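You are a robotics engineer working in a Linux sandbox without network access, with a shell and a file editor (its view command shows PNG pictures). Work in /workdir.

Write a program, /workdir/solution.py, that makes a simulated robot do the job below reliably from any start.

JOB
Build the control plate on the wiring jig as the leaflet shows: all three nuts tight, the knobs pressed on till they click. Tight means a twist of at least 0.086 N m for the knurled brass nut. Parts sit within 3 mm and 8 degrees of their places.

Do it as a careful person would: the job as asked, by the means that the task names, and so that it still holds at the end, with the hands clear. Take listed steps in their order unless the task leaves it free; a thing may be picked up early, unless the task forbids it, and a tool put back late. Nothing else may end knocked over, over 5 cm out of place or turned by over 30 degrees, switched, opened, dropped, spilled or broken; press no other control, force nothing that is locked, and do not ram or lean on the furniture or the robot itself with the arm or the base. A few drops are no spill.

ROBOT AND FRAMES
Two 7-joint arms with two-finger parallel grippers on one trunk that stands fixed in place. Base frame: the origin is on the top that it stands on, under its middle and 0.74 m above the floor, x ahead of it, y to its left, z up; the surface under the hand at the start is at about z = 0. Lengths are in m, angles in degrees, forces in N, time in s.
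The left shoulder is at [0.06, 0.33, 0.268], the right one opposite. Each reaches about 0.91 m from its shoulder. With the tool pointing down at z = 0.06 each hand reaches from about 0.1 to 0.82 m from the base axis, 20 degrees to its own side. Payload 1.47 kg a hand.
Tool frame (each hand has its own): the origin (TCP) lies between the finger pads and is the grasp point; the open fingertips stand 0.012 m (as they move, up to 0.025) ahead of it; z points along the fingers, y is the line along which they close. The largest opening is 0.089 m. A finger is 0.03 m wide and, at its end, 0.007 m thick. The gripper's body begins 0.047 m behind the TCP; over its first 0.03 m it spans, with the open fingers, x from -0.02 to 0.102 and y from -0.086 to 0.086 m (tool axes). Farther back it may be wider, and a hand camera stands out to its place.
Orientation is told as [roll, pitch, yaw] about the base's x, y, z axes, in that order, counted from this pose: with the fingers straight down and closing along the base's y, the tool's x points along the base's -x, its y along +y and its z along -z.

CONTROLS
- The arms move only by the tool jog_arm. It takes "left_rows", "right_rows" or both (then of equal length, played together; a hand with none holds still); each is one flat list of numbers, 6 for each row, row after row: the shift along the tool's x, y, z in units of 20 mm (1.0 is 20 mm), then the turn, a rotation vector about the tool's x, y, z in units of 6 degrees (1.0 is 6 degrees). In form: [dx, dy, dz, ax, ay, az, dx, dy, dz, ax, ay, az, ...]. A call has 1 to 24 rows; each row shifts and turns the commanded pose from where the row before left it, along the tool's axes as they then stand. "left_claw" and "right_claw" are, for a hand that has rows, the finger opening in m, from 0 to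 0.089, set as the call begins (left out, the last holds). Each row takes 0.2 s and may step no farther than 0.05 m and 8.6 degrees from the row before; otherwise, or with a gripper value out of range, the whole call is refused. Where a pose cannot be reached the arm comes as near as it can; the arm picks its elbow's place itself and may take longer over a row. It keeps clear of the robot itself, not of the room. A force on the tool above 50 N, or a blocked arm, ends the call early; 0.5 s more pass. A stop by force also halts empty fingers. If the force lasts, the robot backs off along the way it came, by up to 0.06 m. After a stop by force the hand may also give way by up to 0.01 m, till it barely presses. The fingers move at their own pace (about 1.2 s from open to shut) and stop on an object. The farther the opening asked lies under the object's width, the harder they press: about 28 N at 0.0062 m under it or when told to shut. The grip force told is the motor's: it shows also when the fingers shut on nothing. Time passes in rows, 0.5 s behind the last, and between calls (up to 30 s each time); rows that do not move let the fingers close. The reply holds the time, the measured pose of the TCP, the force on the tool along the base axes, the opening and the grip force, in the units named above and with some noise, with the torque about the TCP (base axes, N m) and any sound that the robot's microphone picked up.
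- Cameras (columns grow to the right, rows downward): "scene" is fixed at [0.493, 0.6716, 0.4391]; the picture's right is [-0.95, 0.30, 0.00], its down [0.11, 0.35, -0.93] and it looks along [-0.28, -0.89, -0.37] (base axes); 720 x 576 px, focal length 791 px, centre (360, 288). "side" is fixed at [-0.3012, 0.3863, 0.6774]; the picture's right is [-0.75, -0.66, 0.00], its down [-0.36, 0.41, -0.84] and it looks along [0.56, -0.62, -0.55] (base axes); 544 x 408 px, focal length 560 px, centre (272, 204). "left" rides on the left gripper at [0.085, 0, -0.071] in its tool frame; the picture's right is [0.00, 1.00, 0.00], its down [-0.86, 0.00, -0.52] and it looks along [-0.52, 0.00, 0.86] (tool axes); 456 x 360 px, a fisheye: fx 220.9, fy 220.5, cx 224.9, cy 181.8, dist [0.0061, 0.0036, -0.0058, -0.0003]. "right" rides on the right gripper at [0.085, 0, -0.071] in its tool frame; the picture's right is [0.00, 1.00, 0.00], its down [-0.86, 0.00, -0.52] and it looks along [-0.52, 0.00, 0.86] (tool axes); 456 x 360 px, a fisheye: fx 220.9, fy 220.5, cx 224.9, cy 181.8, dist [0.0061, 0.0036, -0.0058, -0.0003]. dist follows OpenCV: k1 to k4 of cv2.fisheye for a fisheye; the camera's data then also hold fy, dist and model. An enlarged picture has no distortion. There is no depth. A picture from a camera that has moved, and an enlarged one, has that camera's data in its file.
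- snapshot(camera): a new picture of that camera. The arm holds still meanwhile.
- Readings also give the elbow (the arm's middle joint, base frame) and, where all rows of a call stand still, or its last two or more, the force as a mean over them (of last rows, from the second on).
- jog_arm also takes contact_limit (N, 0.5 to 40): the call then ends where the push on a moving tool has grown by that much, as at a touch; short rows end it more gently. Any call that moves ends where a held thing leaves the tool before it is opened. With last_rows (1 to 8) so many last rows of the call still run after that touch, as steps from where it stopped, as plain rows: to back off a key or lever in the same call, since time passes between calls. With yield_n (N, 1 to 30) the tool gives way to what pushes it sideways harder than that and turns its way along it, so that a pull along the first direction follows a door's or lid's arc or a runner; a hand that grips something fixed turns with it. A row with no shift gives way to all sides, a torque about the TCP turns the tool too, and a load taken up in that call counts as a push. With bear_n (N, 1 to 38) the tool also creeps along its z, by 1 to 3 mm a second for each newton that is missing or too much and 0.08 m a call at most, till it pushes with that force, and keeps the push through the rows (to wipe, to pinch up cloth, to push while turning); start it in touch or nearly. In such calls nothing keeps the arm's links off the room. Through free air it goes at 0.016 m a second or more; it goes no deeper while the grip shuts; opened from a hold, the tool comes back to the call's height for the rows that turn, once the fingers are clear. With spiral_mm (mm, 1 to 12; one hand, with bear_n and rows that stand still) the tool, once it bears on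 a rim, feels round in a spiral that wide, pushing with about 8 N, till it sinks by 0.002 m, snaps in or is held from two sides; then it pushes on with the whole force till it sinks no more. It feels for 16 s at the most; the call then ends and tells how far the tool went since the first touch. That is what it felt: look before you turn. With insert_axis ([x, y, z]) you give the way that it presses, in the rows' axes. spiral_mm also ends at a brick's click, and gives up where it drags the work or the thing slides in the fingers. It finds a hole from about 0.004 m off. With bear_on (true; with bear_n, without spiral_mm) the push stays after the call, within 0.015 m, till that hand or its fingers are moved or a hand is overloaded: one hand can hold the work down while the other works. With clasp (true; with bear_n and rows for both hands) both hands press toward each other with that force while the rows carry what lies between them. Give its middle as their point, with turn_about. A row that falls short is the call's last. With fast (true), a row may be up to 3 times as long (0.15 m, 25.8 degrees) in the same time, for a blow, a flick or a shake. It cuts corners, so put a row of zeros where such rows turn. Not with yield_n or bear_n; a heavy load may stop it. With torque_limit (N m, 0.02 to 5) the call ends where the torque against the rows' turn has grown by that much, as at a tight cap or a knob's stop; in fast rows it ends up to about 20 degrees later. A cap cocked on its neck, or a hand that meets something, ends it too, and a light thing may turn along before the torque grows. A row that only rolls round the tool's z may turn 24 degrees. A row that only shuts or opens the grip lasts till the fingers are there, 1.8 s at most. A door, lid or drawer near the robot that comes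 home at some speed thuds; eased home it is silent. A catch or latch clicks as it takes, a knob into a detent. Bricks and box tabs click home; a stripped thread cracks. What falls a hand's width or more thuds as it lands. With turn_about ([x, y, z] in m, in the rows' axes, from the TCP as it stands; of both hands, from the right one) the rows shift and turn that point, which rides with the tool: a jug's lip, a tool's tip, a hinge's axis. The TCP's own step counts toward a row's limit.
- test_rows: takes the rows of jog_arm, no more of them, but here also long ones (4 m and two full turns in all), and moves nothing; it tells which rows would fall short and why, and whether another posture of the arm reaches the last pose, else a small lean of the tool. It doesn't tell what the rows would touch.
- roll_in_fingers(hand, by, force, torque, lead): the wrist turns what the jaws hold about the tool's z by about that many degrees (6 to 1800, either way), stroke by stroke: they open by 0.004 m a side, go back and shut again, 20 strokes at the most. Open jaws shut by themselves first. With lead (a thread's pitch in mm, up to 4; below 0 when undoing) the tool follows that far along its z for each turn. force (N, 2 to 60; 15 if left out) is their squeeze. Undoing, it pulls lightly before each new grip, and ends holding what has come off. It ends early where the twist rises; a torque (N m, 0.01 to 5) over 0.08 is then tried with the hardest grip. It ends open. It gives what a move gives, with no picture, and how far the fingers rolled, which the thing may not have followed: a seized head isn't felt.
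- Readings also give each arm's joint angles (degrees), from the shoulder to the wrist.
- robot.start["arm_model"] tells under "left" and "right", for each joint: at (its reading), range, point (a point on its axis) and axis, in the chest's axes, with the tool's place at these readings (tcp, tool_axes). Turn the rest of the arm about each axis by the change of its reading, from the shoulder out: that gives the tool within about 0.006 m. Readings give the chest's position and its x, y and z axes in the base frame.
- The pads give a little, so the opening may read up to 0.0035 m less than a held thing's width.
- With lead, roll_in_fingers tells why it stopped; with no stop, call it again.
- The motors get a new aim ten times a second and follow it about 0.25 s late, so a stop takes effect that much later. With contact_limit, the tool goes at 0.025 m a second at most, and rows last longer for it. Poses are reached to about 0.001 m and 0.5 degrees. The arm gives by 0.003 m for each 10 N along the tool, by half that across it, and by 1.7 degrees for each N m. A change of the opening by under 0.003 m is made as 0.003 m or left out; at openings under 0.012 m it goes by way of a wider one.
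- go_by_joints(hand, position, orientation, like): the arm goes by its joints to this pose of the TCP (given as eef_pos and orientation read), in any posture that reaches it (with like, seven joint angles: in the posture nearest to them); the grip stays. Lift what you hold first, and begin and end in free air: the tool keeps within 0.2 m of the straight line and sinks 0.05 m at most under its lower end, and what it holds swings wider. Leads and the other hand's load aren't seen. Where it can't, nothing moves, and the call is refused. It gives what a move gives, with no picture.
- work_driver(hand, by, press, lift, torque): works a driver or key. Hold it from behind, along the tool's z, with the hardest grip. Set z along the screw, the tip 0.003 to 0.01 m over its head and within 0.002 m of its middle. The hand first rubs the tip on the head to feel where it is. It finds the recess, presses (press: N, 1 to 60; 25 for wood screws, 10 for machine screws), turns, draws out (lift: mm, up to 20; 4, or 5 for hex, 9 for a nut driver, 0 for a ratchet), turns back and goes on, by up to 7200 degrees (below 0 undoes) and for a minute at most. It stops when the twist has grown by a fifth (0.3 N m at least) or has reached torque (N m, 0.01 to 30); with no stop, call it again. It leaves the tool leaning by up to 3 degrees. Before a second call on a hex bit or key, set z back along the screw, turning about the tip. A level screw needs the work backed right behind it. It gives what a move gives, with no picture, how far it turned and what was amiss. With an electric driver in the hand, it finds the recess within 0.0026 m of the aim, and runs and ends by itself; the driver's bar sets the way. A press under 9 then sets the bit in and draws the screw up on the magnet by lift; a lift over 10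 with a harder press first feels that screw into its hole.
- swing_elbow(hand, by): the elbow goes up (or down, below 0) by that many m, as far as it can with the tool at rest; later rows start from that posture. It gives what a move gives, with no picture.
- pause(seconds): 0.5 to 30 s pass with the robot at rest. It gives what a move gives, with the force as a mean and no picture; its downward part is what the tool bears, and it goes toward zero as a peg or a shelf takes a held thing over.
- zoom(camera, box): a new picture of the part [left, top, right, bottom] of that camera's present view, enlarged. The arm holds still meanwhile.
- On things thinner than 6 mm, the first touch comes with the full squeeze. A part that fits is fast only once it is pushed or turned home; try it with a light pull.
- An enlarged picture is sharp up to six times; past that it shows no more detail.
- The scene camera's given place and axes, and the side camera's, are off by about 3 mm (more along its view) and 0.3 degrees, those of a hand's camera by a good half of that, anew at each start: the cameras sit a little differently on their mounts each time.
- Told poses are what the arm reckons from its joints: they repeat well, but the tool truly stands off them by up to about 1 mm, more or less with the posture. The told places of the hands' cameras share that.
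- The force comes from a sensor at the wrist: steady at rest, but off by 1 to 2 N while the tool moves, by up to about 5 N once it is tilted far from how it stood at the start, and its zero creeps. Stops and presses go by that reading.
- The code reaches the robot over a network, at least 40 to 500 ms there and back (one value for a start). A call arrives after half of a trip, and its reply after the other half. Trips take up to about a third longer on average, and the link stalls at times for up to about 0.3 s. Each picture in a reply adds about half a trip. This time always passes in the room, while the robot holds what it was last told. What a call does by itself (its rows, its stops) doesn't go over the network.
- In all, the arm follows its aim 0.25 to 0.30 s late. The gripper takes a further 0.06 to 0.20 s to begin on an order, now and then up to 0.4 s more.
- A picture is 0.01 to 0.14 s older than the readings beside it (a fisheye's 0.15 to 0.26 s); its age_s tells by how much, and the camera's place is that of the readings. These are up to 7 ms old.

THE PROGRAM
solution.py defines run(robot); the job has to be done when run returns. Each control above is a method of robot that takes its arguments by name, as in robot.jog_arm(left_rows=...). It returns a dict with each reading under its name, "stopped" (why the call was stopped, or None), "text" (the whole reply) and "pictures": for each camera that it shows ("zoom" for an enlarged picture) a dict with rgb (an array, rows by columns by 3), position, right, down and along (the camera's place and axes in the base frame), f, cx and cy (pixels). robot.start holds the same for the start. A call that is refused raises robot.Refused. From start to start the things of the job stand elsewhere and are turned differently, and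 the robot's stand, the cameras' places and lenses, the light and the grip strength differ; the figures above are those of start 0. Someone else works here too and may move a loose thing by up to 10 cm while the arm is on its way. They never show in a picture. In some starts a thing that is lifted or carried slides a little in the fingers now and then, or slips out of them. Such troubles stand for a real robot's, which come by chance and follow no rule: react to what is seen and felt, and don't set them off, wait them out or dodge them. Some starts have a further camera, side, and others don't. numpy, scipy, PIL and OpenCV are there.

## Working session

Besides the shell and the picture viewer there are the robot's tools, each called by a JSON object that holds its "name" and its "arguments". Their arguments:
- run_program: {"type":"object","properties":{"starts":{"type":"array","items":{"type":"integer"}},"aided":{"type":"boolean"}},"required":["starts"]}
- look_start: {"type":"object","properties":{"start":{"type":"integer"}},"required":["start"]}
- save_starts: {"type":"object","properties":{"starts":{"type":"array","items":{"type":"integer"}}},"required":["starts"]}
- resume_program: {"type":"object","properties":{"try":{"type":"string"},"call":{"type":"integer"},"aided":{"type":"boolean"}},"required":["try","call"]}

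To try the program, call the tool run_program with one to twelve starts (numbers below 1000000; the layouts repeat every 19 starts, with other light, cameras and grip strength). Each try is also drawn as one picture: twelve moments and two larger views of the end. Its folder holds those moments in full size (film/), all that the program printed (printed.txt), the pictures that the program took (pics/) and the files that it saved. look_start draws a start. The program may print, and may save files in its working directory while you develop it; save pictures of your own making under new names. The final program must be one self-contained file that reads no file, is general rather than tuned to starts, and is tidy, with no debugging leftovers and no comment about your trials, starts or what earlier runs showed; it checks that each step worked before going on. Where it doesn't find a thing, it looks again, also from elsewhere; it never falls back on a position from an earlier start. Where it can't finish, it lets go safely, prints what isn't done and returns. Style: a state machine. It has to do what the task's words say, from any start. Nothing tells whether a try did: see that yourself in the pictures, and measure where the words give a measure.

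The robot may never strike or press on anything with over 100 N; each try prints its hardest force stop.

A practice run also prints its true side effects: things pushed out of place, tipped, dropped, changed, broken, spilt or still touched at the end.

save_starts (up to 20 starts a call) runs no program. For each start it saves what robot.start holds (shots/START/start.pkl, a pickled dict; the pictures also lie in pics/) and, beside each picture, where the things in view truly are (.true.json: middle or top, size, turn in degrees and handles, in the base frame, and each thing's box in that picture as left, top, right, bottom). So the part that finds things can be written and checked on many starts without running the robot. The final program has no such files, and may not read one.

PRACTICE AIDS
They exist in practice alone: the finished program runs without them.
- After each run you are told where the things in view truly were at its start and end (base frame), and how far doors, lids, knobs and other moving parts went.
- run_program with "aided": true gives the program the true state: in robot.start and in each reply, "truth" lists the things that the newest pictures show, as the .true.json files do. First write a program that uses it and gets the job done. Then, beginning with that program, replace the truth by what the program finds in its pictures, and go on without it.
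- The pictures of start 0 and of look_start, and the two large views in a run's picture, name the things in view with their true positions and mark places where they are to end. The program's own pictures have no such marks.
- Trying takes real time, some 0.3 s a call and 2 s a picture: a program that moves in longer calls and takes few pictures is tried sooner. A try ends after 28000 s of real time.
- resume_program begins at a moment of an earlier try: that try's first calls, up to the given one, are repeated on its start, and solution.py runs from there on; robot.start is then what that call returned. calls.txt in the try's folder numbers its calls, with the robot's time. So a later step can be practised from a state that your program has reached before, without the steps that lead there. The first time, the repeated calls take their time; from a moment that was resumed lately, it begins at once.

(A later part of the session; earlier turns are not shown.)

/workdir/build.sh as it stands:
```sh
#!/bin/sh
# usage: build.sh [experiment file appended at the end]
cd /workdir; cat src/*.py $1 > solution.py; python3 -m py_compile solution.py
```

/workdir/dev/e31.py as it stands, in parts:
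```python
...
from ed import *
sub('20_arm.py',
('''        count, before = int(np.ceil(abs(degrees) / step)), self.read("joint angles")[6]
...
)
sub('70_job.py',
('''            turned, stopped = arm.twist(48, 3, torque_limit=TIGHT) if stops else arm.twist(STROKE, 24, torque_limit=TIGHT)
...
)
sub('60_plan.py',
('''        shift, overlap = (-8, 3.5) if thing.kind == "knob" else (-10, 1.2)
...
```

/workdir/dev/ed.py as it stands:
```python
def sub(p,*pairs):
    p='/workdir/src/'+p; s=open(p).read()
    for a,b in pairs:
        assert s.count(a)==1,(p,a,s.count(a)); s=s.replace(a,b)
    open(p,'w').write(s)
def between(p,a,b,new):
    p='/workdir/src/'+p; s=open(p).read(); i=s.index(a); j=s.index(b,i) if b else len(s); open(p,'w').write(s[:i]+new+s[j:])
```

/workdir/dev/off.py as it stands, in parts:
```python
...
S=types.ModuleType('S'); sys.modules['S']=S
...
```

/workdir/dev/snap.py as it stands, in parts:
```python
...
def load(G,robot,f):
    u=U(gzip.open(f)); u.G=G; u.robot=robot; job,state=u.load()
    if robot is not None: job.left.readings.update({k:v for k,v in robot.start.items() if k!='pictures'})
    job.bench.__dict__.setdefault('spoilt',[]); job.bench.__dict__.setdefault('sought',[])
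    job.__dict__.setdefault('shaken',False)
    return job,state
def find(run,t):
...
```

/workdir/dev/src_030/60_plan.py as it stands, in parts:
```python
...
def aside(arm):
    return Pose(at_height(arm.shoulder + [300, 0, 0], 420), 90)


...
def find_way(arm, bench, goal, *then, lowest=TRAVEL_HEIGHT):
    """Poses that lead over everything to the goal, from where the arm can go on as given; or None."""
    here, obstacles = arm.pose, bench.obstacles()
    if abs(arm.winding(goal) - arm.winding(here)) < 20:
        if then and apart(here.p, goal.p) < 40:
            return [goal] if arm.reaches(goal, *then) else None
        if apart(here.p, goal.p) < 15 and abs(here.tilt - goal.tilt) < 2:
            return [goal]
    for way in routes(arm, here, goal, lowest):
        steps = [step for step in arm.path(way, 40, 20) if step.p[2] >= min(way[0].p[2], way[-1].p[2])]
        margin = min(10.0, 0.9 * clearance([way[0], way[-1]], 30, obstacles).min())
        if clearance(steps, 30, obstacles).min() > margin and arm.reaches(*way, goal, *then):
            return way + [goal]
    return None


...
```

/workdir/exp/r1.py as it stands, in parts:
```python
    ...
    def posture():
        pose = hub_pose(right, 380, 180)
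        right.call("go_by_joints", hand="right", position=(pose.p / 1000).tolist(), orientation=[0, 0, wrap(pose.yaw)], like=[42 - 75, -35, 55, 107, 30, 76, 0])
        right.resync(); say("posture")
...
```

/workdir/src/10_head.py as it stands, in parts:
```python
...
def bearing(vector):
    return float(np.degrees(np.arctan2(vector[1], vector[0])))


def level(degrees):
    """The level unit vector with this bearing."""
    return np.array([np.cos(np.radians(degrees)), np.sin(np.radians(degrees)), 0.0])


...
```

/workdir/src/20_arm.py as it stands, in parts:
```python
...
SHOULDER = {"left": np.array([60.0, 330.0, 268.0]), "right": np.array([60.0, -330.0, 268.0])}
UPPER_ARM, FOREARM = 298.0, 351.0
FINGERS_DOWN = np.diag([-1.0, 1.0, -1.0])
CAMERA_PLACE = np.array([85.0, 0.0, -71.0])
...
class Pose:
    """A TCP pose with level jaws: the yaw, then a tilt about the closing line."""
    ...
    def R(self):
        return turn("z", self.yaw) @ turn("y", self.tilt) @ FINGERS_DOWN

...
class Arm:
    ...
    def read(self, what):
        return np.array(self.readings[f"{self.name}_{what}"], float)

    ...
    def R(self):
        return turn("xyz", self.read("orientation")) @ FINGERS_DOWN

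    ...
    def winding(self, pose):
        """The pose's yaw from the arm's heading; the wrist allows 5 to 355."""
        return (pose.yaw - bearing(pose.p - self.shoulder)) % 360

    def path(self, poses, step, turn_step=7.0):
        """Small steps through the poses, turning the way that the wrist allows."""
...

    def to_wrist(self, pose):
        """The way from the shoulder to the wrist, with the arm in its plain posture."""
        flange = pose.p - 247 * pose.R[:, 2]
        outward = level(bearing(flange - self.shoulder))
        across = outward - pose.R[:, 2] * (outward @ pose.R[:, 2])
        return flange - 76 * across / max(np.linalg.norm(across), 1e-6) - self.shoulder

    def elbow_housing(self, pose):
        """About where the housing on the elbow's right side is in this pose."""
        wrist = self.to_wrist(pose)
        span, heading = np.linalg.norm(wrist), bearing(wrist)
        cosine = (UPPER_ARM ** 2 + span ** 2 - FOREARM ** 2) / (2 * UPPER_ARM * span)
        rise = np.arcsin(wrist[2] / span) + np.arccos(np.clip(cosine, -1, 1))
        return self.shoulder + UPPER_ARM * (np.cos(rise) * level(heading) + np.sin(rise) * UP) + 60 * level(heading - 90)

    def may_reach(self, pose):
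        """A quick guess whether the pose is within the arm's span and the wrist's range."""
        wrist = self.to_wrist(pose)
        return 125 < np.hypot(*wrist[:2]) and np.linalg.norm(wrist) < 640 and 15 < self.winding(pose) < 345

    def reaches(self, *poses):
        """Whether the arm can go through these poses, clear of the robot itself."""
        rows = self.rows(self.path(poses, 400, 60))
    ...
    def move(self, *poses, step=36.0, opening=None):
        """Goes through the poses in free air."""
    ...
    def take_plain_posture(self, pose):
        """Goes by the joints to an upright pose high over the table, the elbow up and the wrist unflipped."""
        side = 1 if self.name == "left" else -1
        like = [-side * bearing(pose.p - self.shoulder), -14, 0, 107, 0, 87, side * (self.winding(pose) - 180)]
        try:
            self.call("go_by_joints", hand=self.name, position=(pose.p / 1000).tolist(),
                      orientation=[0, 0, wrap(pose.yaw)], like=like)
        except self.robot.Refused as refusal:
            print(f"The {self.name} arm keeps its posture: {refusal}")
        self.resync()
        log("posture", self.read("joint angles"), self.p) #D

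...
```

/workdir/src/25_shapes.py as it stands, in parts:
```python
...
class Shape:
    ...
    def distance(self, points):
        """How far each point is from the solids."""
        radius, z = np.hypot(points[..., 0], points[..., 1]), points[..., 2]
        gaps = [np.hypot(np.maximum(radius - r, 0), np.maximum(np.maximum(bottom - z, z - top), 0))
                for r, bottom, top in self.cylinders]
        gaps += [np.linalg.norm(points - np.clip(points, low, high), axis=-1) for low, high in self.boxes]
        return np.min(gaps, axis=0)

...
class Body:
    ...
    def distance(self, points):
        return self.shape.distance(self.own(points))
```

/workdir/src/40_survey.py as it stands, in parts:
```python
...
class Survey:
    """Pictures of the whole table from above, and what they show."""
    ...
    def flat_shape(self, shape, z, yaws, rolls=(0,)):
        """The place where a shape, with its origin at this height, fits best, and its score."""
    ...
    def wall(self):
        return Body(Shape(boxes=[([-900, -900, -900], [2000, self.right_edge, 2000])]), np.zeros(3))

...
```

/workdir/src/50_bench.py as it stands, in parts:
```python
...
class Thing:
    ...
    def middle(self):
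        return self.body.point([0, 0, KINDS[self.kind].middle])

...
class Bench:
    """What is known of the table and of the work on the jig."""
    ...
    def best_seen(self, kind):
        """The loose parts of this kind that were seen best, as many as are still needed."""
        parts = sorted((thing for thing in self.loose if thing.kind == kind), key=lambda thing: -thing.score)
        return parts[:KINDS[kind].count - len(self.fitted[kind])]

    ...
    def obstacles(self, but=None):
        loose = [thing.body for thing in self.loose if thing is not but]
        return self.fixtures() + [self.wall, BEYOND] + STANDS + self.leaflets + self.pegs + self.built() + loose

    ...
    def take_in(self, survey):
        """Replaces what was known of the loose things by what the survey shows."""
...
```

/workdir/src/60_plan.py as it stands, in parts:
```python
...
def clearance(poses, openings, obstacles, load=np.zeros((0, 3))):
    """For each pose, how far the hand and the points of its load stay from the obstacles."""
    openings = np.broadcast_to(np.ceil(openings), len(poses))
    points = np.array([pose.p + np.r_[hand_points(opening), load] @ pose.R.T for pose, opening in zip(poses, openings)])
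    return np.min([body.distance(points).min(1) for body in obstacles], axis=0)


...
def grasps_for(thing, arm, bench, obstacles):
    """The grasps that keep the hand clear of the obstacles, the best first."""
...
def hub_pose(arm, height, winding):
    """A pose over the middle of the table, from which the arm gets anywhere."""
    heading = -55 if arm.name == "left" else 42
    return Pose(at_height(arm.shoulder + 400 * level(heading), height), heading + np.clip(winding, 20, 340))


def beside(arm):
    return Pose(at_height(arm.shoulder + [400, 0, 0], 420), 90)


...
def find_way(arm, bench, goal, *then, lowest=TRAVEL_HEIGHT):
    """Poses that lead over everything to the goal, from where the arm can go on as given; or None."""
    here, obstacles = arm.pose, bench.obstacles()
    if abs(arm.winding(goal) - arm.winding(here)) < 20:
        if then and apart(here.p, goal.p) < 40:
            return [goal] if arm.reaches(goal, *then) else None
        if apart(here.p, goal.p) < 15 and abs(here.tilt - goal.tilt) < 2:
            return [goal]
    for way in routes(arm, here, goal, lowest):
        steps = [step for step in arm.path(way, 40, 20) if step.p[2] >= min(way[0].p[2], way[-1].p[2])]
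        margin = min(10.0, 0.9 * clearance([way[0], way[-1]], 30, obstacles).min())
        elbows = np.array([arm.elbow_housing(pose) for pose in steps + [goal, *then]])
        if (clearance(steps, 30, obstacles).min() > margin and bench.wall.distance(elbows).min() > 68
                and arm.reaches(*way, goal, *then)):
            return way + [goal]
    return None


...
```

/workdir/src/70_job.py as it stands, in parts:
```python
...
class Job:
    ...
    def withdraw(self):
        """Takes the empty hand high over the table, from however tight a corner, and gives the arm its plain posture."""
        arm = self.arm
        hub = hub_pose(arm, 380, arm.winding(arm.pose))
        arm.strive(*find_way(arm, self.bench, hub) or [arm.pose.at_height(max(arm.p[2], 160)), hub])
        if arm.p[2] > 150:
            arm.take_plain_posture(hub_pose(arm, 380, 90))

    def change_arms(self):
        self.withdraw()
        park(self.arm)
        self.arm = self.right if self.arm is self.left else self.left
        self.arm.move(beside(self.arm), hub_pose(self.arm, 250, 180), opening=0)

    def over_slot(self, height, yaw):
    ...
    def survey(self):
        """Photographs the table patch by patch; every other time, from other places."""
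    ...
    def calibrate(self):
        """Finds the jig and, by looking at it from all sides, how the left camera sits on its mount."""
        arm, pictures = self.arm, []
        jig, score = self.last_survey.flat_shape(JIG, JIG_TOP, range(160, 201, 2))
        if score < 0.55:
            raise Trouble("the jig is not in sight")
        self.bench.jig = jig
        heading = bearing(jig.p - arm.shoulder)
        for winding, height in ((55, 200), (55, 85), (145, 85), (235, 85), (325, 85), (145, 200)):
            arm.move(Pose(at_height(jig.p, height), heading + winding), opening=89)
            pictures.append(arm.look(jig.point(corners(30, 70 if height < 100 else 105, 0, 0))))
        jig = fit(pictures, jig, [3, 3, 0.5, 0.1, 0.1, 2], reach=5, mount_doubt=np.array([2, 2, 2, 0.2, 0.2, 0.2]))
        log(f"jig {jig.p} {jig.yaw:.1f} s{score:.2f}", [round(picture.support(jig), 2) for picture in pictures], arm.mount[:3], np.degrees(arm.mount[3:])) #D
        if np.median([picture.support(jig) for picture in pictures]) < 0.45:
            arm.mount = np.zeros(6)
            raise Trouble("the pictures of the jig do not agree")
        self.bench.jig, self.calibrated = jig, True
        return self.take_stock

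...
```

{"name": "resume_program", "arguments": {"try": "048_start41", "call": 525}}

```text
start 41: the program ran to its end; ended at 841 s after 55 calls; force stops 0; side effects: none; picture: runs/052_start41/film.png
truly, at the start (base frame, m): control pot middle [0.285, 0.051, 0.017], turned 150.0 degrees; control pot middle [0.294, 0.17, 0.017], turned 45.0 degrees; control pot middle [0.386, 0.171, 0.017], turned -154.0 degrees; control plate middle [0.41, -0.025, 0.015], turned -67.0 degrees; knurled brass nut middle [0.296, -0.284, 0.024], turned 92.0 degrees; black dome knob middle [0.183, -0.271, 0.009], turned 71.0 degrees; knurled brass nut middle [0.346, -0.283, 0.024], turned 92.0 degrees; black dome knob middle [0.376, 0.064, 0.009], turned 150.0 degrees; knurled brass nut middle [0.396, -0.282, 0.024], turned 92.0 degrees; black dome knob middle [0.37, -0.042, 0.009], turned -160.0 degrees; control plate leaflet middle [0.596, -0.051, 0.133], turned -95.0 degrees; plate rest middle [0.41, -0.024, 0.007], turned -67.0 degrees; knob board middle [0.347, -0.311, 0.013], turned -88.0 degrees; pole piece middle [0.394, 0.296, 0.021], turned -90.0 degrees; pole piece middle [0.362, 0.296, 0.021], turned -90.0 degrees; pole piece middle [0.33, 0.296, 0.021], turned -90.0 degrees
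truly, at the end (base frame, m): control pot middle [0.297, -0.025, 0.03], turned -89.0 degrees; control pot middle [0.299, -0.07, 0.03], turned -88.0 degrees; control pot middle [0.299, -0.115, 0.03], turned -89.0 degrees; control plate middle [0.303, -0.07, 0.028], turned -89.0 degrees; knurled brass nut middle [0.296, -0.284, 0.024], turned 92.0 degrees; black dome knob middle [0.183, -0.271, 0.009], turned 71.0 degrees; knurled brass nut middle [0.346, -0.283, 0.024], turned 92.0 degrees; black dome knob middle [0.376, 0.064, 0.009], turned 150.0 degrees; knurled brass nut middle [0.396, -0.282, 0.024], turned 92.0 degrees; black dome knob middle [0.37, -0.042, 0.009], turned -160.0 degrees; control plate leaflet middle [0.596, -0.051, 0.133], turned -95.0 degrees; plate rest middle [0.41, -0.025, 0.007], turned -67.0 degrees; knob board middle [0.347, -0.311, 0.013], turned -88.0 degrees
start [357. -63. 380.] [ 39 -14   3 107   0  87  90] [  41. -342.  565.] 
posture [358. -63. 380.] [-18 -24  47 106  17  90 -16] [  -8. -267.  551.] 
at -281 [357. -62. 108.] [-26  -6  69 141   9  42  -7] [  71. -281.  561.] 
at -371 [ 124. -217.  109.] [ 20 -57  45 170  29  83 -29] [-163. -371.  460.] 
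at -375 [ 123. -217.   71.] [ 26 -45  44 174  29  70 -23] [-119. -375.  502.] 
at -393 [ 124. -217.  108.] [ 26 -52  38 171  24  80 -24] [-140. -393.  479.] 
at -372 [ 200. -151.  108.] [ 15 -53  44 171  40  60   2] [-154. -349.  475.] 
at -305 [219.   0. 108.] [ -8 -26  73 146  34  48  19] [ -45. -265.  539.] 
no reach Pose(p=array([ 186., -331.,  108.]), yaw=180, tilt=0)
at -293 [ 416. -391.  108.] [-47 -12  38 149  11  41  11] [  70. -293.  563.] 
at -359 [ 356. -328.  108.] [ 12 -30  -9 169 -26  33  64] [ -38. -359.  548.] stopped in row 1 (right hand): the arm was blocked (forearm on something outside); the commanded pose is now the measured one
posture [357. -62. 380.] [-18 -23  47 106  17  90 -16] [  -7. -267.  551.] 
at -260 [ 459. -331.  421.] [-59 -20  45  98  14  96  76] [  57. -253.  556.] 
swung [ 459. -331.  420.] [-50 -18  40  98  11  95  80] [  53. -269.  559.] 
at -230 [ 129. -329.  560.] [-38 -49   5  90   5 138  60] [ -86. -211.  498.] 
at -275 [ 460. -330.  420.] [-47 -17  38  98  10  95  80] [  53. -275.  560.] 
posture [357. -62. 380.] [-18 -24  47 106  17  90 -16] [  -9. -267.  551.]
```

```bash
cd /workdir; python3 - <<'EOF'
import sys; sys.path.insert(0,'dev')
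from ed import *
between('20_arm.py','    def to_wrist(self, pose):','        return 125 <','''    def may_reach(self, pose):
        """A quick guess whether the pose is within the arm's span and the wrist's range."""
        flange = pose.p - 247 * pose.R[:, 2]
        outward = level(bearing(flange - self.shoulder))
        across = outward - pose.R[:, 2] * (outward @ pose.R[:, 2])
        wrist = flange - 76 * across / max(np.linalg.norm(across), 1e-6) - self.shoulder
''')
sub('20_arm.py',('''UPPER_ARM, FOREARM = 298.0, 351.0
''',''),
('''        """Goes by the joints to an upright pose high over the table, the elbow up and the wrist unflipped."""
        side = 1 if self.name == "left" else -1
        like = [-side * bearing(pose.p - self.shoulder), -14, 0, 107, 0, 87, side * (self.winding(pose) - 180)]
''','''        """Goes by the joints to an upright pose high over the table, with the wrist unflipped.

        The left elbow stands up; the right one leans inward, away from the wall.
        """
        heading, wrist = bearing(pose.p - self.shoulder), self.winding(pose) - 180
        like = {"left": [-heading, -14, 0, 107, 0, 87, wrist],
                "right": [heading - 60, -24, 47, 106, 17, 90, -wrist - 16]}[self.name]
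'''))
sub('60_plan.py',
('arm.shoulder + [400, 0, 0], 420','arm.shoulder + [300, 0, 0], 420'),
('''        elbows = np.array([arm.elbow_housing(pose) for pose in steps + [goal, *then]])
        if (clearance(steps, 30, obstacles).min() > margin and bench.wall.distance(elbows).min() > 68
                and arm.reaches(*way, goal, *then)):
''','''        if clearance(steps, 30, obstacles).min() > margin and arm.reaches(*way, goal, *then):
'''))
sub('70_job.py',
('''        self.arm.move(beside(self.arm), hub_pose(self.arm, 250, 180), opening=0)
''','''        self.arm.move(beside(self.arm), opening=0)
        self.withdraw()
'''),
('''        self.bench.jig = jig
        heading''','''        self.bench.jig, self.bench.wall = jig, self.last_survey.wall()
        heading'''))
EOF
python3 - <<'EOF'
p='/workdir/dev/snap.py'; s=open(p).read()
s=s.replace("    job.__dict__.setdefault('shaken',False)","    job.__dict__.setdefault('shaken',False)\n    job.bench.__dict__.setdefault('wall',G['Body'](G['Shape'](boxes=[([-900,-900,-900],[2000,max(-534,job.bench.jig.p[1]-408),2000])]),G['np'].zeros(3)))")
open(p,'w').write(s)
EOF
./build.sh; cat > dev/t9.py <<'EOF'
"""t9.py RUN... : for each loose part of the first survey, the best grasp cost of each arm"""
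import sys; sys.path.insert(0,'/workdir/dev')
from t3 import *
S.log=lambda *a:None
class A(S.Arm):
    def __init__(s,n): s.name=n; s.shoulder=S.SHOULDER[n]
    pose=S.Pose(np.array([300,0,108.]),120)
for run in sys.argv[1:]:
    sv=survey(run,0,None); b=S.Bench(); b.jig=sv.flat_shape(S.JIG,22,range(170,191,2))[0]; b.take_in(sv); out=[]
    for kind in S.KINDS:
        for t in b.best_seen(kind):
            if t.middle[1]<-280:
                g=[S.grasps_for(t,A(n),b,b.obstacles(t)) for n in ('left','right')]
                out.append((kind,t.posture[:3],t.middle[:2].round().astype(int).tolist(),[(round(x[0].cost),x[0].pose.tilt) if x else None for x in g]))
    print(run,'wall',sv.right_edge,[o for o in out if not o[3][0] or o[3][0][0]>5]); sys.stdout.flush()
EOF
ls -d runs/018_* | xargs -n1 basename | tr '\n' ' '; ls -d runs/030_* runs/032_* runs/048_* | xargs -n1 basename | xargs -P2 -n9 python3 dev/t9.py
```

```text
018_start1 018_start11 018_start12 018_start13 018_start15 018_start2 018_start3 018_start4 018_start6 018_start9 030_start10 wall -476.0 [('knob', 'upr', [417, -342], [(12, 22), (0, 0)])]
030_start7 wall -534.0 [('nut', 'upr', [207, -360], [(11, -12), (12, -22)]), ('nut', 'upr', [305, -357], [(11, 12), (0, 0)]), ('knob', 'upr', [423, -315], [(11, 12), (0, 0)])]
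030_start13 wall -480.0 []
032_start20 wall -475.0 [('knob', 'upr', [229, -282], [(6, 0), (12, 12)])]
030_start14 wall -475.0 [('knob', 'upr', [452, -312], [(11, 12), (0, 0)])]
032_start28 wall -534.0 [('pot', 'upr', [195, -282], [(11, -12), (12, -22)]), ('nut', 'upr', [435, -376], [(12, 22), (0, 0)]), ('nut', 'upr', [386, -372], [(12, 22), (0, 0)]), ('nut', 'upr', [336, -367], [(11, 12), (0, 0)]), ('knob', 'upr', [327, -280], [(14, 0), (14, 0)]), ('knob', 'upr', [419, -439], [(19, 45), (12, 12)]), ('knob', 'lyi', [238, -405], [(15, 22), (15, -12)])]
030_start16 wall -483.0 []
032_start31 wall -479.0 [('knob', 'upr', [187, -330], [(12, 22), (12, -22)])]
030_start18 wall -477.0 []
030_start2 wall -476.0 [('knob', 'lyi', [417, -389], [(15, 22), (14, -12)])]
032_start34 wall -528.0 [('nut', 'upr', [219, -305], [(11, -12), (11, -12)])]
030_start3 wall -474.0 []
048_start40 wall -480.0 [('knob', 'lyi', [414, -390], [(15, 22), (14, -12)])]
030_start4 wall -476.0 [('knob', 'upr', [464, -327], [(12, 22), (0, 0)])]
048_start41 wall -485.0 []
030_start6 wall -477.0 []
048_start47 wall -534.0 [('pot', 'upr', [196, -283], [(11, -12), (12, -22)]), ('nut', 'upr', [437, -375], [(12, 22), (0, 0)]), ('nut', 'upr', [388, -371], [(12, 22), (0, 0)]), ('nut', 'upr', [337, -367], [(11, 12), (0, 0)]), ('knob', 'upr', [421, -438], [(19, 45), (12, 12)]), ('knob', 'upr', [240, -408], [(12, 22), (3, 0)])]
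048_start49 wall -521.0 [('knob', 'upr', [337, -416], [(12, 22), (11, 12)])]
```

```bash
cd /workdir; ./build.sh
```

```text
(no output)
```

{"name": "run_program", "arguments": {"starts": [41,42,43,44,45,46,50,52,53,54]}}

```text
start 41: the program ran to its end; ended at 1963 s after 1249 calls; force stops 0; side effects: none; picture: runs/053_start41/film.png
truly, at the start (base frame, m): control pot middle [0.285, 0.051, 0.017], turned 150.0 degrees; control pot middle [0.294, 0.17, 0.017], turned 45.0 degrees; control pot middle [0.386, 0.171, 0.017], turned -154.0 degrees; control plate middle [0.41, -0.025, 0.015], turned -67.0 degrees; knurled brass nut middle [0.296, -0.284, 0.024], turned 92.0 degrees; black dome knob middle [0.183, -0.271, 0.009], turned 71.0 degrees; knurled brass nut middle [0.346, -0.283, 0.024], turned 92.0 degrees; black dome knob middle [0.376, 0.064, 0.009], turned 150.0 degrees; knurled brass nut middle [0.396, -0.282, 0.024], turned 92.0 degrees; black dome knob middle [0.37, -0.042, 0.009], turned -160.0 degrees; control plate leaflet middle [0.596, -0.051, 0.133], turned -95.0 degrees; plate rest middle [0.41, -0.024, 0.007], turned -67.0 degrees; knob board middle [0.347, -0.311, 0.013], turned -88.0 degrees; pole piece middle [0.394, 0.296, 0.021], turned -90.0 degrees; pole piece middle [0.362, 0.296, 0.021], turned -90.0 degrees; pole piece middle [0.33, 0.296, 0.021], turned -90.0 degrees
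truly, at the end (base frame, m): control pot middle [0.299, -0.115, 0.03], turned -90.0 degrees; control pot middle [0.299, -0.07, 0.03], turned -91.0 degrees; control pot middle [0.298, -0.025, 0.03], turned -92.0 degrees; control plate middle [0.304, -0.07, 0.028], turned -90.0 degrees; knurled brass nut middle [0.304, -0.07, 0.033], turned 105.0 degrees; black dome knob middle [0.304, -0.115, 0.046], turned 174.0 degrees; knurled brass nut middle [0.303, -0.025, 0.033], turned -48.0 degrees; black dome knob middle [0.303, -0.025, 0.046], turned 136.0 degrees; knurled brass nut middle [0.304, -0.115, 0.033], turned -30.0 degrees; black dome knob middle [0.304, -0.07, 0.046], turned 128.0 degrees; plate rest middle [0.41, -0.025, 0.007], turned -67.0 degrees; control plate leaflet middle [0.596, -0.051, 0.133], turned -95.0 degrees; pole piece middle [0.298, 0.296, 0.021], turned -90.0 degrees; pole piece middle [0.266, 0.296, 0.021], turned -90.0 degrees; pole piece middle [0.33, 0.296, 0.021], turned -90.0 degrees; pole piece middle [0.362, 0.296, 0.021], turned -90.0 degrees
Trouble in set_down: the left arm was stopped: stopped in row 5 (left hand): the held thing left the tool; the commanded pose is now the measured one
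Trouble in take: the fingers met something 5 mm above the grasp
Trouble in take: the fingers met something 5 mm above the grasp
Trouble in take: the fingers met something 5 mm above the grasp
Trouble in fit_plate: the left arm was stopped: stopped in row 11 (left hand): the held thing left the tool; the commanded pose is now the measured one
Trouble in drag: the fingertips missed the plate
The control plate is built.

start 42: the program ran to its end; ended at 1186 s after 793 calls; force stops 0; side effects: none; picture: runs/053_start42/film.png
truly, at the start (base frame, m): control pot middle [0.268, 0.165, 0.017], turned -82.0 degrees; control pot middle [0.172, -0.018, 0.017], turned 83.0 degrees; control pot middle [0.248, -0.062, 0.017], turned 180.0 degrees; control plate middle [0.416, -0.038, 0.015], turned -104.0 degrees; knurled brass nut middle [0.281, -0.227, 0.024], turned 60.0 degrees; black dome knob middle [0.348, -0.315, 0.023], turned -63.0 degrees; knurled brass nut middle [0.324, -0.253, 0.024], turned 60.0 degrees; black dome knob middle [0.392, 0.097, 0.009], turned -61.0 degrees; knurled brass nut middle [0.368, -0.278, 0.024], turned 60.0 degrees; black dome knob middle [0.465, -0.33, 0.009], turned -113.0 degrees; control plate leaflet middle [0.584, -0.088, 0.133], turned -89.0 degrees; plate rest middle [0.416, -0.038, 0.007], turned -104.0 degrees; knob board middle [0.31, -0.277, 0.013], turned -120.0 degrees; pole piece middle [0.394, 0.296, 0.021], turned -90.0 degrees; pole piece middle [0.362, 0.296, 0.021], turned -90.0 degrees; pole piece middle [0.33, 0.296, 0.021], turned -90.0 degrees
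truly, at the end (base frame, m): control pot middle [0.3, -0.115, 0.03], turned -91.0 degrees; control pot middle [0.301, -0.025, 0.03], turned -92.0 degrees; control pot middle [0.301, -0.07, 0.03], turned -92.0 degrees; control plate middle [0.305, -0.07, 0.028], turned -90.0 degrees; knurled brass nut middle [0.306, -0.071, 0.032], turned 59.0 degrees; black dome knob middle [0.306, -0.071, 0.046], turned -49.0 degrees; knurled brass nut middle [0.306, -0.026, 0.032], turned -80.0 degrees; black dome knob middle [0.306, -0.026, 0.046], turned -141.0 degrees; knurled brass nut middle [0.305, -0.115, 0.032], turned -83.0 degrees; black dome knob middle [0.305, -0.115, 0.046], turned -40.0 degrees; plate rest middle [0.416, -0.038, 0.007], turned -104.0 degrees; control plate leaflet middle [0.584, -0.088, 0.133], turned -89.0 degrees; knob board middle [0.311, -0.277, 0.013], turned -120.0 degrees; pole piece middle [0.298, 0.296, 0.021], turned -90.0 degrees; pole piece middle [0.266, 0.296, 0.021], turned -90.0 degrees; pole piece middle [0.33, 0.296, 0.021], turned -90.0 degrees
Trouble in approach: the knob is not at [392.  96.   9.]
The control plate is built.

start 43: the program ran to its end; ended at 1494 s after 894 calls; force stops 0; side effects: none; picture: runs/053_start43/film.png
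truly, at the start (base frame, m): control pot middle [0.154, -0.137, 0.017], turned 107.0 degrees; control pot middle [0.106, -0.025, 0.017], turned -54.0 degrees; control pot middle [0.224, -0.08, 0.017], turned 34.0 degrees; control plate middle [0.389, -0.02, 0.015], turned -92.0 degrees; knurled brass nut middle [0.318, -0.284, 0.024], turned 93.0 degrees; black dome knob middle [0.264, -0.354, 0.009], turned -102.0 degrees; knurled brass nut middle [0.368, -0.282, 0.024], turned 93.0 degrees; black dome knob middle [0.218, -0.009, 0.009], turned -177.0 degrees; knurled brass nut middle [0.418, -0.28, 0.024], turned 93.0 degrees; black dome knob middle [0.218, -0.325, 0.009], turned -79.0 degrees; control plate leaflet middle [0.614, -0.168, 0.133], turned -86.0 degrees; knob board middle [0.369, -0.31, 0.013], turned -87.0 degrees; plate rest middle [0.389, -0.02, 0.007], turned -92.0 degrees
truly, at the end (base frame, m): control pot middle [0.301, -0.025, 0.03], turned -92.0 degrees; control pot middle [0.301, -0.115, 0.03], turned -92.0 degrees; control pot middle [0.301, -0.07, 0.03], turned -92.0 degrees; control plate middle [0.305, -0.07, 0.028], turned -90.0 degrees; knurled brass nut middle [0.306, -0.07, 0.032], turned 90.0 degrees; black dome knob middle [0.306, -0.025, 0.046], turned -97.0 degrees; knurled brass nut middle [0.306, -0.025, 0.032], turned -31.0 degrees; black dome knob middle [0.306, -0.07, 0.046], turned -176.0 degrees; knurled brass nut middle [0.306, -0.115, 0.032], turned -31.0 degrees; black dome knob middle [0.306, -0.115, 0.046], turned -93.0 degrees; plate rest middle [0.389, -0.02, 0.007], turned -92.0 degrees; pole piece middle [0.298, 0.296, 0.021], turned -90.0 degrees; pole piece middle [0.266, 0.296, 0.021], turned -90.0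 degrees; pole piece middle [0.33, 0.296, 0.021], turned -90.0 degrees; pole piece middle [0.362, 0.296, 0.021], turned -90.0 degrees; pole piece middle [0.394, 0.296, 0.021], turned -90.0 degrees
Trouble in fit_pot: the left arm was stopped: stopped in row 7 (left hand): the held thing left the tool; the commanded pose is now the measured one
Trouble in take: the left arm was stopped: stopped in row 5 (left hand): the held thing left the tool; the commanded pose is now the measured one
Trouble in approach: the knob is not at [ 220. -326.    9.]
The control plate is built.

start 44: the program ran to its end; ended at 1057 s after 687 calls; force stops 0; side effects: none; picture: runs/053_start44/film.png
truly, at the start (base frame, m): control pot middle [0.285, 0.074, 0.017], turned 142.0 degrees; control pot middle [0.364, -0.004, 0.017], turned 34.0 degrees; control pot middle [0.305, 0.18, 0.017], turned -45.0 degrees; control plate middle [0.441, -0.017, 0.015], turned -94.0 degrees; knurled brass nut middle [0.302, -0.305, 0.024], turned 115.0 degrees; black dome knob middle [0.476, -0.144, 0.009], turned -98.0 degrees; knurled brass nut middle [0.347, -0.284, 0.024], turned 115.0 degrees; black dome knob middle [0.199, -0.231, 0.009], turned 141.0 degrees; knurled brass nut middle [0.392, -0.263, 0.024], turned 115.0 degrees; black dome knob middle [0.372, -0.083, 0.009], turned -41.0 degrees; control plate leaflet middle [0.606, -0.095, 0.133], turned -89.0 degrees; plate rest middle [0.441, -0.017, 0.007], turned -94.0 degrees; knob board middle [0.359, -0.309, 0.013], turned -65.0 degrees; pole piece middle [0.394, 0.296, 0.021], turned -90.0 degrees; pole piece middle [0.362, 0.296, 0.021], turned -90.0 degrees; pole piece middle [0.33, 0.296, 0.021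], turned -90.0 degrees
truly, at the end (base frame, m): control pot middle [0.298, -0.07, 0.03], turned -92.0 degrees; control pot middle [0.299, -0.025, 0.03], turned -94.0 degrees; control pot middle [0.298, -0.115, 0.03], turned -93.0 degrees; control plate middle [0.304, -0.071, 0.028], turned -90.0 degrees; knurled brass nut middle [0.303, -0.115, 0.032], turned -28.0 degrees; black dome knob middle [0.304, -0.026, 0.046], turned -54.0 degrees; knurled brass nut middle [0.304, -0.026, 0.032], turned -26.0 degrees; black dome knob middle [0.303, -0.115, 0.046], turned 159.0 degrees; knurled brass nut middle [0.303, -0.071, 0.032], turned 98.0 degrees; black dome knob middle [0.303, -0.071, 0.046], turned -101.0 degrees; plate rest middle [0.441, -0.017, 0.007], turned -93.0 degrees; control plate leaflet middle [0.606, -0.095, 0.133], turned -89.0 degrees; pole piece middle [0.298, 0.296, 0.021], turned -90.0 degrees; pole piece middle [0.266, 0.296, 0.021], turned -90.0 degrees; pole piece middle [0.33, 0.296, 0.021], turned -90.0 degrees; pole piece middle [0.362, 0.296, 0.021], turned -90.0 degrees
The control plate is built.

start 45: the program ran to its end; ended at 1076 s after 727 calls; force stops 0; side effects: none; picture: runs/053_start45/film.png
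truly, at the start (base frame, m): control pot middle [0.314, -0.038, 0.017], turned 76.0 degrees; control pot middle [0.16, 0.061, 0.017], turned 48.0 degrees; control pot middle [0.155, -0.166, 0.017], turned -120.0 degrees; control plate middle [0.34, -0.189, 0.015], turned -96.0 degrees; knurled brass nut middle [0.208, -0.36, 0.024], turned 90.0 degrees; black dome knob middle [0.33, -0.285, 0.009], turned -100.0 degrees; knurled brass nut middle [0.258, -0.359, 0.024], turned 90.0 degrees; black dome knob middle [0.18, -0.236, 0.009], turned -1.0 degrees; knurled brass nut middle [0.308, -0.359, 0.024], turned 90.0 degrees; black dome knob middle [0.426, -0.313, 0.009], turned -71.0 degrees; control plate leaflet middle [0.566, -0.219, 0.133], turned -88.0 degrees; knob board middle [0.258, -0.387, 0.013], turned -90.0 degrees; plate rest middle [0.34, -0.189, 0.007], turned -96.0 degrees; pole piece middle [0.344, 0.196, 0.021], turned -90.0 degrees; pole piece middle [0.312, 0.196, 0.021], turned -90.0 degrees; pole piece middle [0.28, 0.196, 0.021], turned -90.0 degrees
truly, at the end (base frame, m): control pot middle [0.251, -0.125, 0.03], turned -93.0 degrees; control pot middle [0.25, -0.215, 0.03], turned -93.0 degrees; control pot middle [0.251, -0.17, 0.03], turned -93.0 degrees; control plate middle [0.255, -0.171, 0.028], turned -90.0 degrees; knurled brass nut middle [0.256, -0.125, 0.032], turned -10.0 degrees; black dome knob middle [0.256, -0.17, 0.046], turned -99.0 degrees; knurled brass nut middle [0.256, -0.17, 0.032], turned 83.0 degrees; black dome knob middle [0.256, -0.125, 0.046], turned 43.0 degrees; knurled brass nut middle [0.255, -0.215, 0.032], turned -8.0 degrees; black dome knob middle [0.255, -0.215, 0.046], turned -132.0 degrees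; pole piece middle [0.28, 0.196, 0.021], turned -90.0 degrees; pole piece middle [0.312, 0.196, 0.021], turned -90.0 degrees; pole piece middle [0.248, 0.196, 0.021], turned -90.0 degrees; pole piece middle [0.344, 0.196, 0.021], turned -90.0 degrees; pole piece middle [0.216, 0.196, 0.021], turned -90.0 degrees; plate rest middle [0.34, -0.189, 0.007], turned -96.0 degrees
The control plate is built.

start 46: the program ran to its end; ended at 1100 s after 732 calls; force stops 0; side effects: none; picture: runs/053_start46/film.png
truly, at the start (base frame, m): control pot middle [0.216, -0.17, 0.017], turned -13.0 degrees; control pot middle [0.356, 0.189, 0.017], turned -131.0 degrees; control pot middle [0.409, -0.169, 0.017], turned -66.0 degrees; control plate middle [0.416, 0.009, 0.015], turned -77.0 degrees; knurled brass nut middle [0.332, -0.265, 0.024], turned 80.0 degrees; black dome knob middle [0.241, -0.357, 0.009], turned -157.0 degrees; knurled brass nut middle [0.381, -0.274, 0.024], turned 80.0 degrees; black dome knob middle [0.255, -0.02, 0.009], turned 41.0 degrees; knurled brass nut middle [0.431, -0.283, 0.024], turned 80.0 degrees; black dome knob middle [0.491, -0.249, 0.009], turned -27.0 degrees; control plate leaflet middle [0.623, -0.058, 0.133], turned -90.0 degrees; plate rest middle [0.416, 0.009, 0.007], turned -77.0 degrees; knob board middle [0.376, -0.301, 0.013], turned -100.0 degrees; pole piece middle [0.394, 0.296, 0.021], turned -90.0 degrees; pole piece middle [0.362, 0.296, 0.021], turned -90.0 degrees
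truly, at the end (base frame, m): control pot middle [0.301, -0.07, 0.03], turned -91.0 degrees; control pot middle [0.301, -0.115, 0.03], turned -93.0 degrees; control pot middle [0.301, -0.025, 0.03], turned -92.0 degrees; control plate middle [0.306, -0.07, 0.028], turned -89.0 degrees; knurled brass nut middle [0.306, -0.07, 0.032], turned 86.0 degrees; black dome knob middle [0.306, -0.115, 0.046], turned -116.0 degrees; knurled brass nut middle [0.306, -0.025, 0.032], turned -60.0 degrees; black dome knob middle [0.306, -0.07, 0.046], turned -50.0 degrees; knurled brass nut middle [0.306, -0.115, 0.032], turned 50.0 degrees; black dome knob middle [0.306, -0.025, 0.046], turned -43.0 degrees; plate rest middle [0.416, 0.009, 0.007], turned -77.0 degrees; control plate leaflet middle [0.623, -0.058, 0.133], turned -90.0 degrees; pole piece middle [0.298, 0.296, 0.021], turned -90.0 degrees; pole piece middle [0.266, 0.296, 0.021], turned -90.0 degrees; pole piece middle [0.33, 0.296, 0.021], turned -90.0 degrees; pole piece middle [0.362, 0.296, 0.021], turned -90.0 degrees
The control plate is built.

start 50: the program ran to its end; ended at 1508 s after 912 calls; force stops 0; side effects: none; picture: runs/053_start50/film.png
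truly, at the start (base frame, m): control pot middle [0.325, 0.09, 0.017], turned 7.0 degrees; control pot middle [0.383, 0.102, 0.017], turned -142.0 degrees; control pot middle [0.125, -0.127, 0.017], turned -35.0 degrees; control plate middle [0.346, -0.091, 0.015], turned -92.0 degrees; knurled brass nut middle [0.265, -0.302, 0.024], turned 118.0 degrees; black dome knob middle [0.306, -0.069, 0.009], turned -67.0 degrees; knurled brass nut middle [0.309, -0.279, 0.024], turned 118.0 degrees; black dome knob middle [0.186, -0.331, 0.009], turned -110.0 degrees; knurled brass nut middle [0.353, -0.256, 0.024], turned 118.0 degrees; black dome knob middle [0.271, -0.245, 0.009], turned -172.0 degrees; control plate leaflet middle [0.542, -0.022, 0.133], turned -89.0 degrees; knob board middle [0.322, -0.304, 0.013], turned -62.0 degrees; plate rest middle [0.346, -0.091, 0.007], turned -92.0 degrees
truly, at the end (base frame, m): control pot middle [0.25, -0.025, 0.03], turned -92.0 degrees; control pot middle [0.25, -0.115, 0.03], turned -91.0 degrees; control pot middle [0.25, -0.07, 0.03], turned -91.0 degrees; control plate middle [0.255, -0.071, 0.028], turned -90.0 degrees; knurled brass nut middle [0.255, -0.115, 0.032], turned 3.0 degrees; black dome knob middle [0.255, -0.07, 0.046], turned 109.0 degrees; knurled brass nut middle [0.255, -0.025, 0.032], turned -1.0 degrees; black dome knob middle [0.255, -0.115, 0.046], turned 23.0 degrees; knurled brass nut middle [0.255, -0.07, 0.032], turned 115.0 degrees; black dome knob middle [0.255, -0.025, 0.046], turned 93.0 degrees; plate rest middle [0.346, -0.091, 0.007], turned -92.0 degrees; control plate leaflet middle [0.542, -0.022, 0.133], turned -89.0 degrees; pole piece middle [0.28, 0.296, 0.021],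 turned -90.0 degrees; pole piece middle [0.312, 0.296, 0.021], turned -90.0 degrees; pole piece middle [0.248, 0.296, 0.021], turned -90.0 degrees; pole piece middle [0.344, 0.296, 0.021], turned -90.0 degrees
Trouble in calibrate: the pictures of the jig do not agree
Trouble in approach: the pot is not at [387.  99.   7.]
The control plate is built.

start 52: the program ran to its end; ended at 1040 s after 698 calls; force stops 0; side effects: none; picture: runs/053_start52/film.png
truly, at the start (base frame, m): control pot middle [0.392, 0.105, 0.017], turned -90.0 degrees; control pot middle [0.229, -0.143, 0.017], turned 153.0 degrees; control pot middle [0.241, 0.186, 0.017], turned 141.0 degrees; control plate middle [0.418, -0.083, 0.015], turned -88.0 degrees; knurled brass nut middle [0.23, -0.295, 0.024], turned 94.0 degrees; black dome knob middle [0.499, -0.182, 0.009], turned 41.0 degrees; knurled brass nut middle [0.279, -0.292, 0.024], turned 94.0 degrees; black dome knob middle [0.493, -0.089, 0.009], turned 3.0 degrees; knurled brass nut middle [0.329, -0.288, 0.024], turned 94.0 degrees; black dome knob middle [0.45, -0.315, 0.009], turned 112.0 degrees; control plate leaflet middle [0.628, -0.061, 0.133], turned -89.0 degrees; knob board middle [0.281, -0.319, 0.013], turned -86.0 degrees; plate rest middle [0.418, -0.083, 0.007], turned -88.0 degrees; pole piece middle [0.394, 0.296, 0.021], turned -90.0 degrees; pole piece middle [0.362, 0.296, 0.021], turned -90.0 degrees; pole piece middle [0.33, 0.296, 0.021], turned -90.0 degrees
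truly, at the end (base frame, m): control pot middle [0.3, -0.024, 0.03], turned -90.0 degrees; control pot middle [0.299, -0.07, 0.03], turned -91.0 degrees; control pot middle [0.3, -0.114, 0.03], turned -90.0 degrees; control plate middle [0.305, -0.07, 0.028], turned -90.0 degrees; knurled brass nut middle [0.305, -0.114, 0.032], turned -24.0 degrees; black dome knob middle [0.305, -0.024, 0.046], turned -68.0 degrees; knurled brass nut middle [0.305, -0.024, 0.032], turned -25.0 degrees; black dome knob middle [0.304, -0.07, 0.046], turned 4.0 degrees; knurled brass nut middle [0.304, -0.07, 0.032], turned 87.0 degrees; black dome knob middle [0.305, -0.114, 0.046], turned 142.0 degrees; plate rest middle [0.418, -0.083, 0.007], turned -88.0 degrees; pole piece middle [0.298, 0.296, 0.021], turned -90.0 degrees; pole piece middle [0.266, 0.296, 0.021], turned -90.0 degrees; pole piece middle [0.33, 0.296, 0.021], turned -90.0 degrees; control plate leaflet middle [0.628, -0.061, 0.133], turned -89.0 degrees; pole piece middle [0.362, 0.296, 0.021], turned -90.0 degrees
Trouble in approach: the pot is not at [ 226. -147.    7.]
The control plate is built.

start 53: the program ran to its end; ended at 1223 s after 808 calls; force stops 0; side effects: none; picture: runs/053_start53/film.png
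truly, at the start (base frame, m): control pot middle [0.316, 0.084, 0.017], turned -82.0 degrees; control pot middle [0.092, 0.018, 0.017], turned 70.0 degrees; control pot middle [0.33, 0.175, 0.017], turned 27.0 degrees; control plate middle [0.381, -0.039, 0.015], turned -82.0 degrees; knurled brass nut middle [0.217, -0.306, 0.024], turned 94.0 degrees; black dome knob middle [0.378, -0.039, 0.026], turned 160.0 degrees; knurled brass nut middle [0.267, -0.303, 0.024], turned 94.0 degrees; black dome knob middle [0.124, -0.217, 0.009], turned 147.0 degrees; knurled brass nut middle [0.317, -0.3, 0.024], turned 94.0 degrees; black dome knob middle [0.407, -0.269, 0.009], turned -127.0 degrees; control plate leaflet middle [0.541, -0.038, 0.133], turned -89.0 degrees; knob board middle [0.269, -0.331, 0.013], turned -86.0 degrees; plate rest middle [0.381, -0.039, 0.007], turned -82.0 degrees; pole piece middle [0.344, 0.246, 0.021], turned -90.0 degrees; pole piece middle [0.312, 0.246, 0.021], turned -90.0 degrees; pole piece middle [0.28, 0.246, 0.021], turned -90.0 degrees
truly, at the end (base frame, m): control pot middle [0.249, -0.12, 0.03], turned -91.0 degrees; control pot middle [0.249, -0.165, 0.03], turned -91.0 degrees; control pot middle [0.25, -0.075, 0.03], turned -91.0 degrees; control plate middle [0.254, -0.121, 0.028], turned -90.0 degrees; knurled brass nut middle [0.254, -0.165, 0.033], turned -9.0 degrees; black dome knob middle [0.255, -0.075, 0.046], turned 174.0 degrees; knurled brass nut middle [0.254, -0.12, 0.033], turned 90.0 degrees; black dome knob middle [0.254, -0.165, 0.046], turned -108.0 degrees; knurled brass nut middle [0.255, -0.075, 0.033], turned -11.0 degrees; black dome knob middle [0.254, -0.12, 0.046], turned -128.0 degrees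; plate rest middle [0.381, -0.039, 0.007], turned -82.0 degrees; control plate leaflet middle [0.541, -0.038, 0.133], turned -89.0 degrees; pole piece middle [0.28, 0.246, 0.021], turned -90.0 degrees; pole piece middle [0.312, 0.246, 0.021], turned -90.0 degrees; pole piece middle [0.248, 0.246, 0.021], turned -90.0 degrees; pole piece middle [0.344, 0.246, 0.021], turned -90.0 degrees
The control plate is built.

start 54: the program ran to its end; ended at 1045 s after 739 calls; force stops 0; side effects: none; picture: runs/053_start54/film.png
truly, at the start (base frame, m): control pot middle [0.247, -0.045, 0.017], turned 133.0 degrees; control pot middle [0.25, 0.14, 0.017], turned -149.0 degrees; control pot middle [0.468, 0.052, 0.017], turned 97.0 degrees; control plate middle [0.397, -0.038, 0.015], turned -94.0 degrees; knurled brass nut middle [0.336, -0.25, 0.024], turned 62.0 degrees; black dome knob middle [0.33, -0.184, 0.009], turned -59.0 degrees; knurled brass nut middle [0.38, -0.273, 0.024], turned 62.0 degrees; black dome knob middle [0.35, -0.405, 0.009], turned -28.0 degrees; knurled brass nut middle [0.424, -0.296, 0.024], turned 62.0 degrees; black dome knob middle [0.274, -0.181, 0.009], turned 86.0 degrees; control plate leaflet middle [0.619, -0.07, 0.133], turned -90.0 degrees; plate rest middle [0.397, -0.037, 0.007], turned -94.0 degrees; knob board middle [0.367, -0.298, 0.013], turned -118.0 degrees; pole piece middle [0.394, 0.296, 0.021], turned -90.0 degrees; pole piece middle [0.362, 0.296, 0.021], turned -90.0 degrees; pole piece middle [0.33, 0.296, 0.021], turned -90.0 degrees
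truly, at the end (base frame, m): control pot middle [0.299, -0.115, 0.03], turned -92.0 degrees; control pot middle [0.3, -0.025, 0.03], turned -92.0 degrees; control pot middle [0.299, -0.07, 0.03], turned -93.0 degrees; control plate middle [0.305, -0.07, 0.028], turned -90.0 degrees; knurled brass nut middle [0.304, -0.071, 0.032], turned 52.0 degrees; black dome knob middle [0.304, -0.071, 0.046], turned -54.0 degrees; knurled brass nut middle [0.305, -0.025, 0.032], turned -87.0 degrees; black dome knob middle [0.304, -0.115, 0.046], turned 1.0 degrees; knurled brass nut middle [0.304, -0.115, 0.032], turned -2.0 degrees; black dome knob middle [0.305, -0.025, 0.046], turned 102.0 degrees; plate rest middle [0.396, -0.037, 0.007], turned -94.0 degrees; control plate leaflet middle [0.619, -0.07, 0.133], turned -90.0 degrees; pole piece middle [0.298, 0.296, 0.021], turned -90.0 degrees; pole piece middle [0.266, 0.296, 0.021], turned -90.0 degrees; pole piece middle [0.33, 0.296, 0.021], turned -90.0 degrees; pole piece middle [0.362, 0.296, 0.021], turned -90.0 degrees
Trouble in fit_pot: the pot does not go into its pocket
The control plate is built.
```

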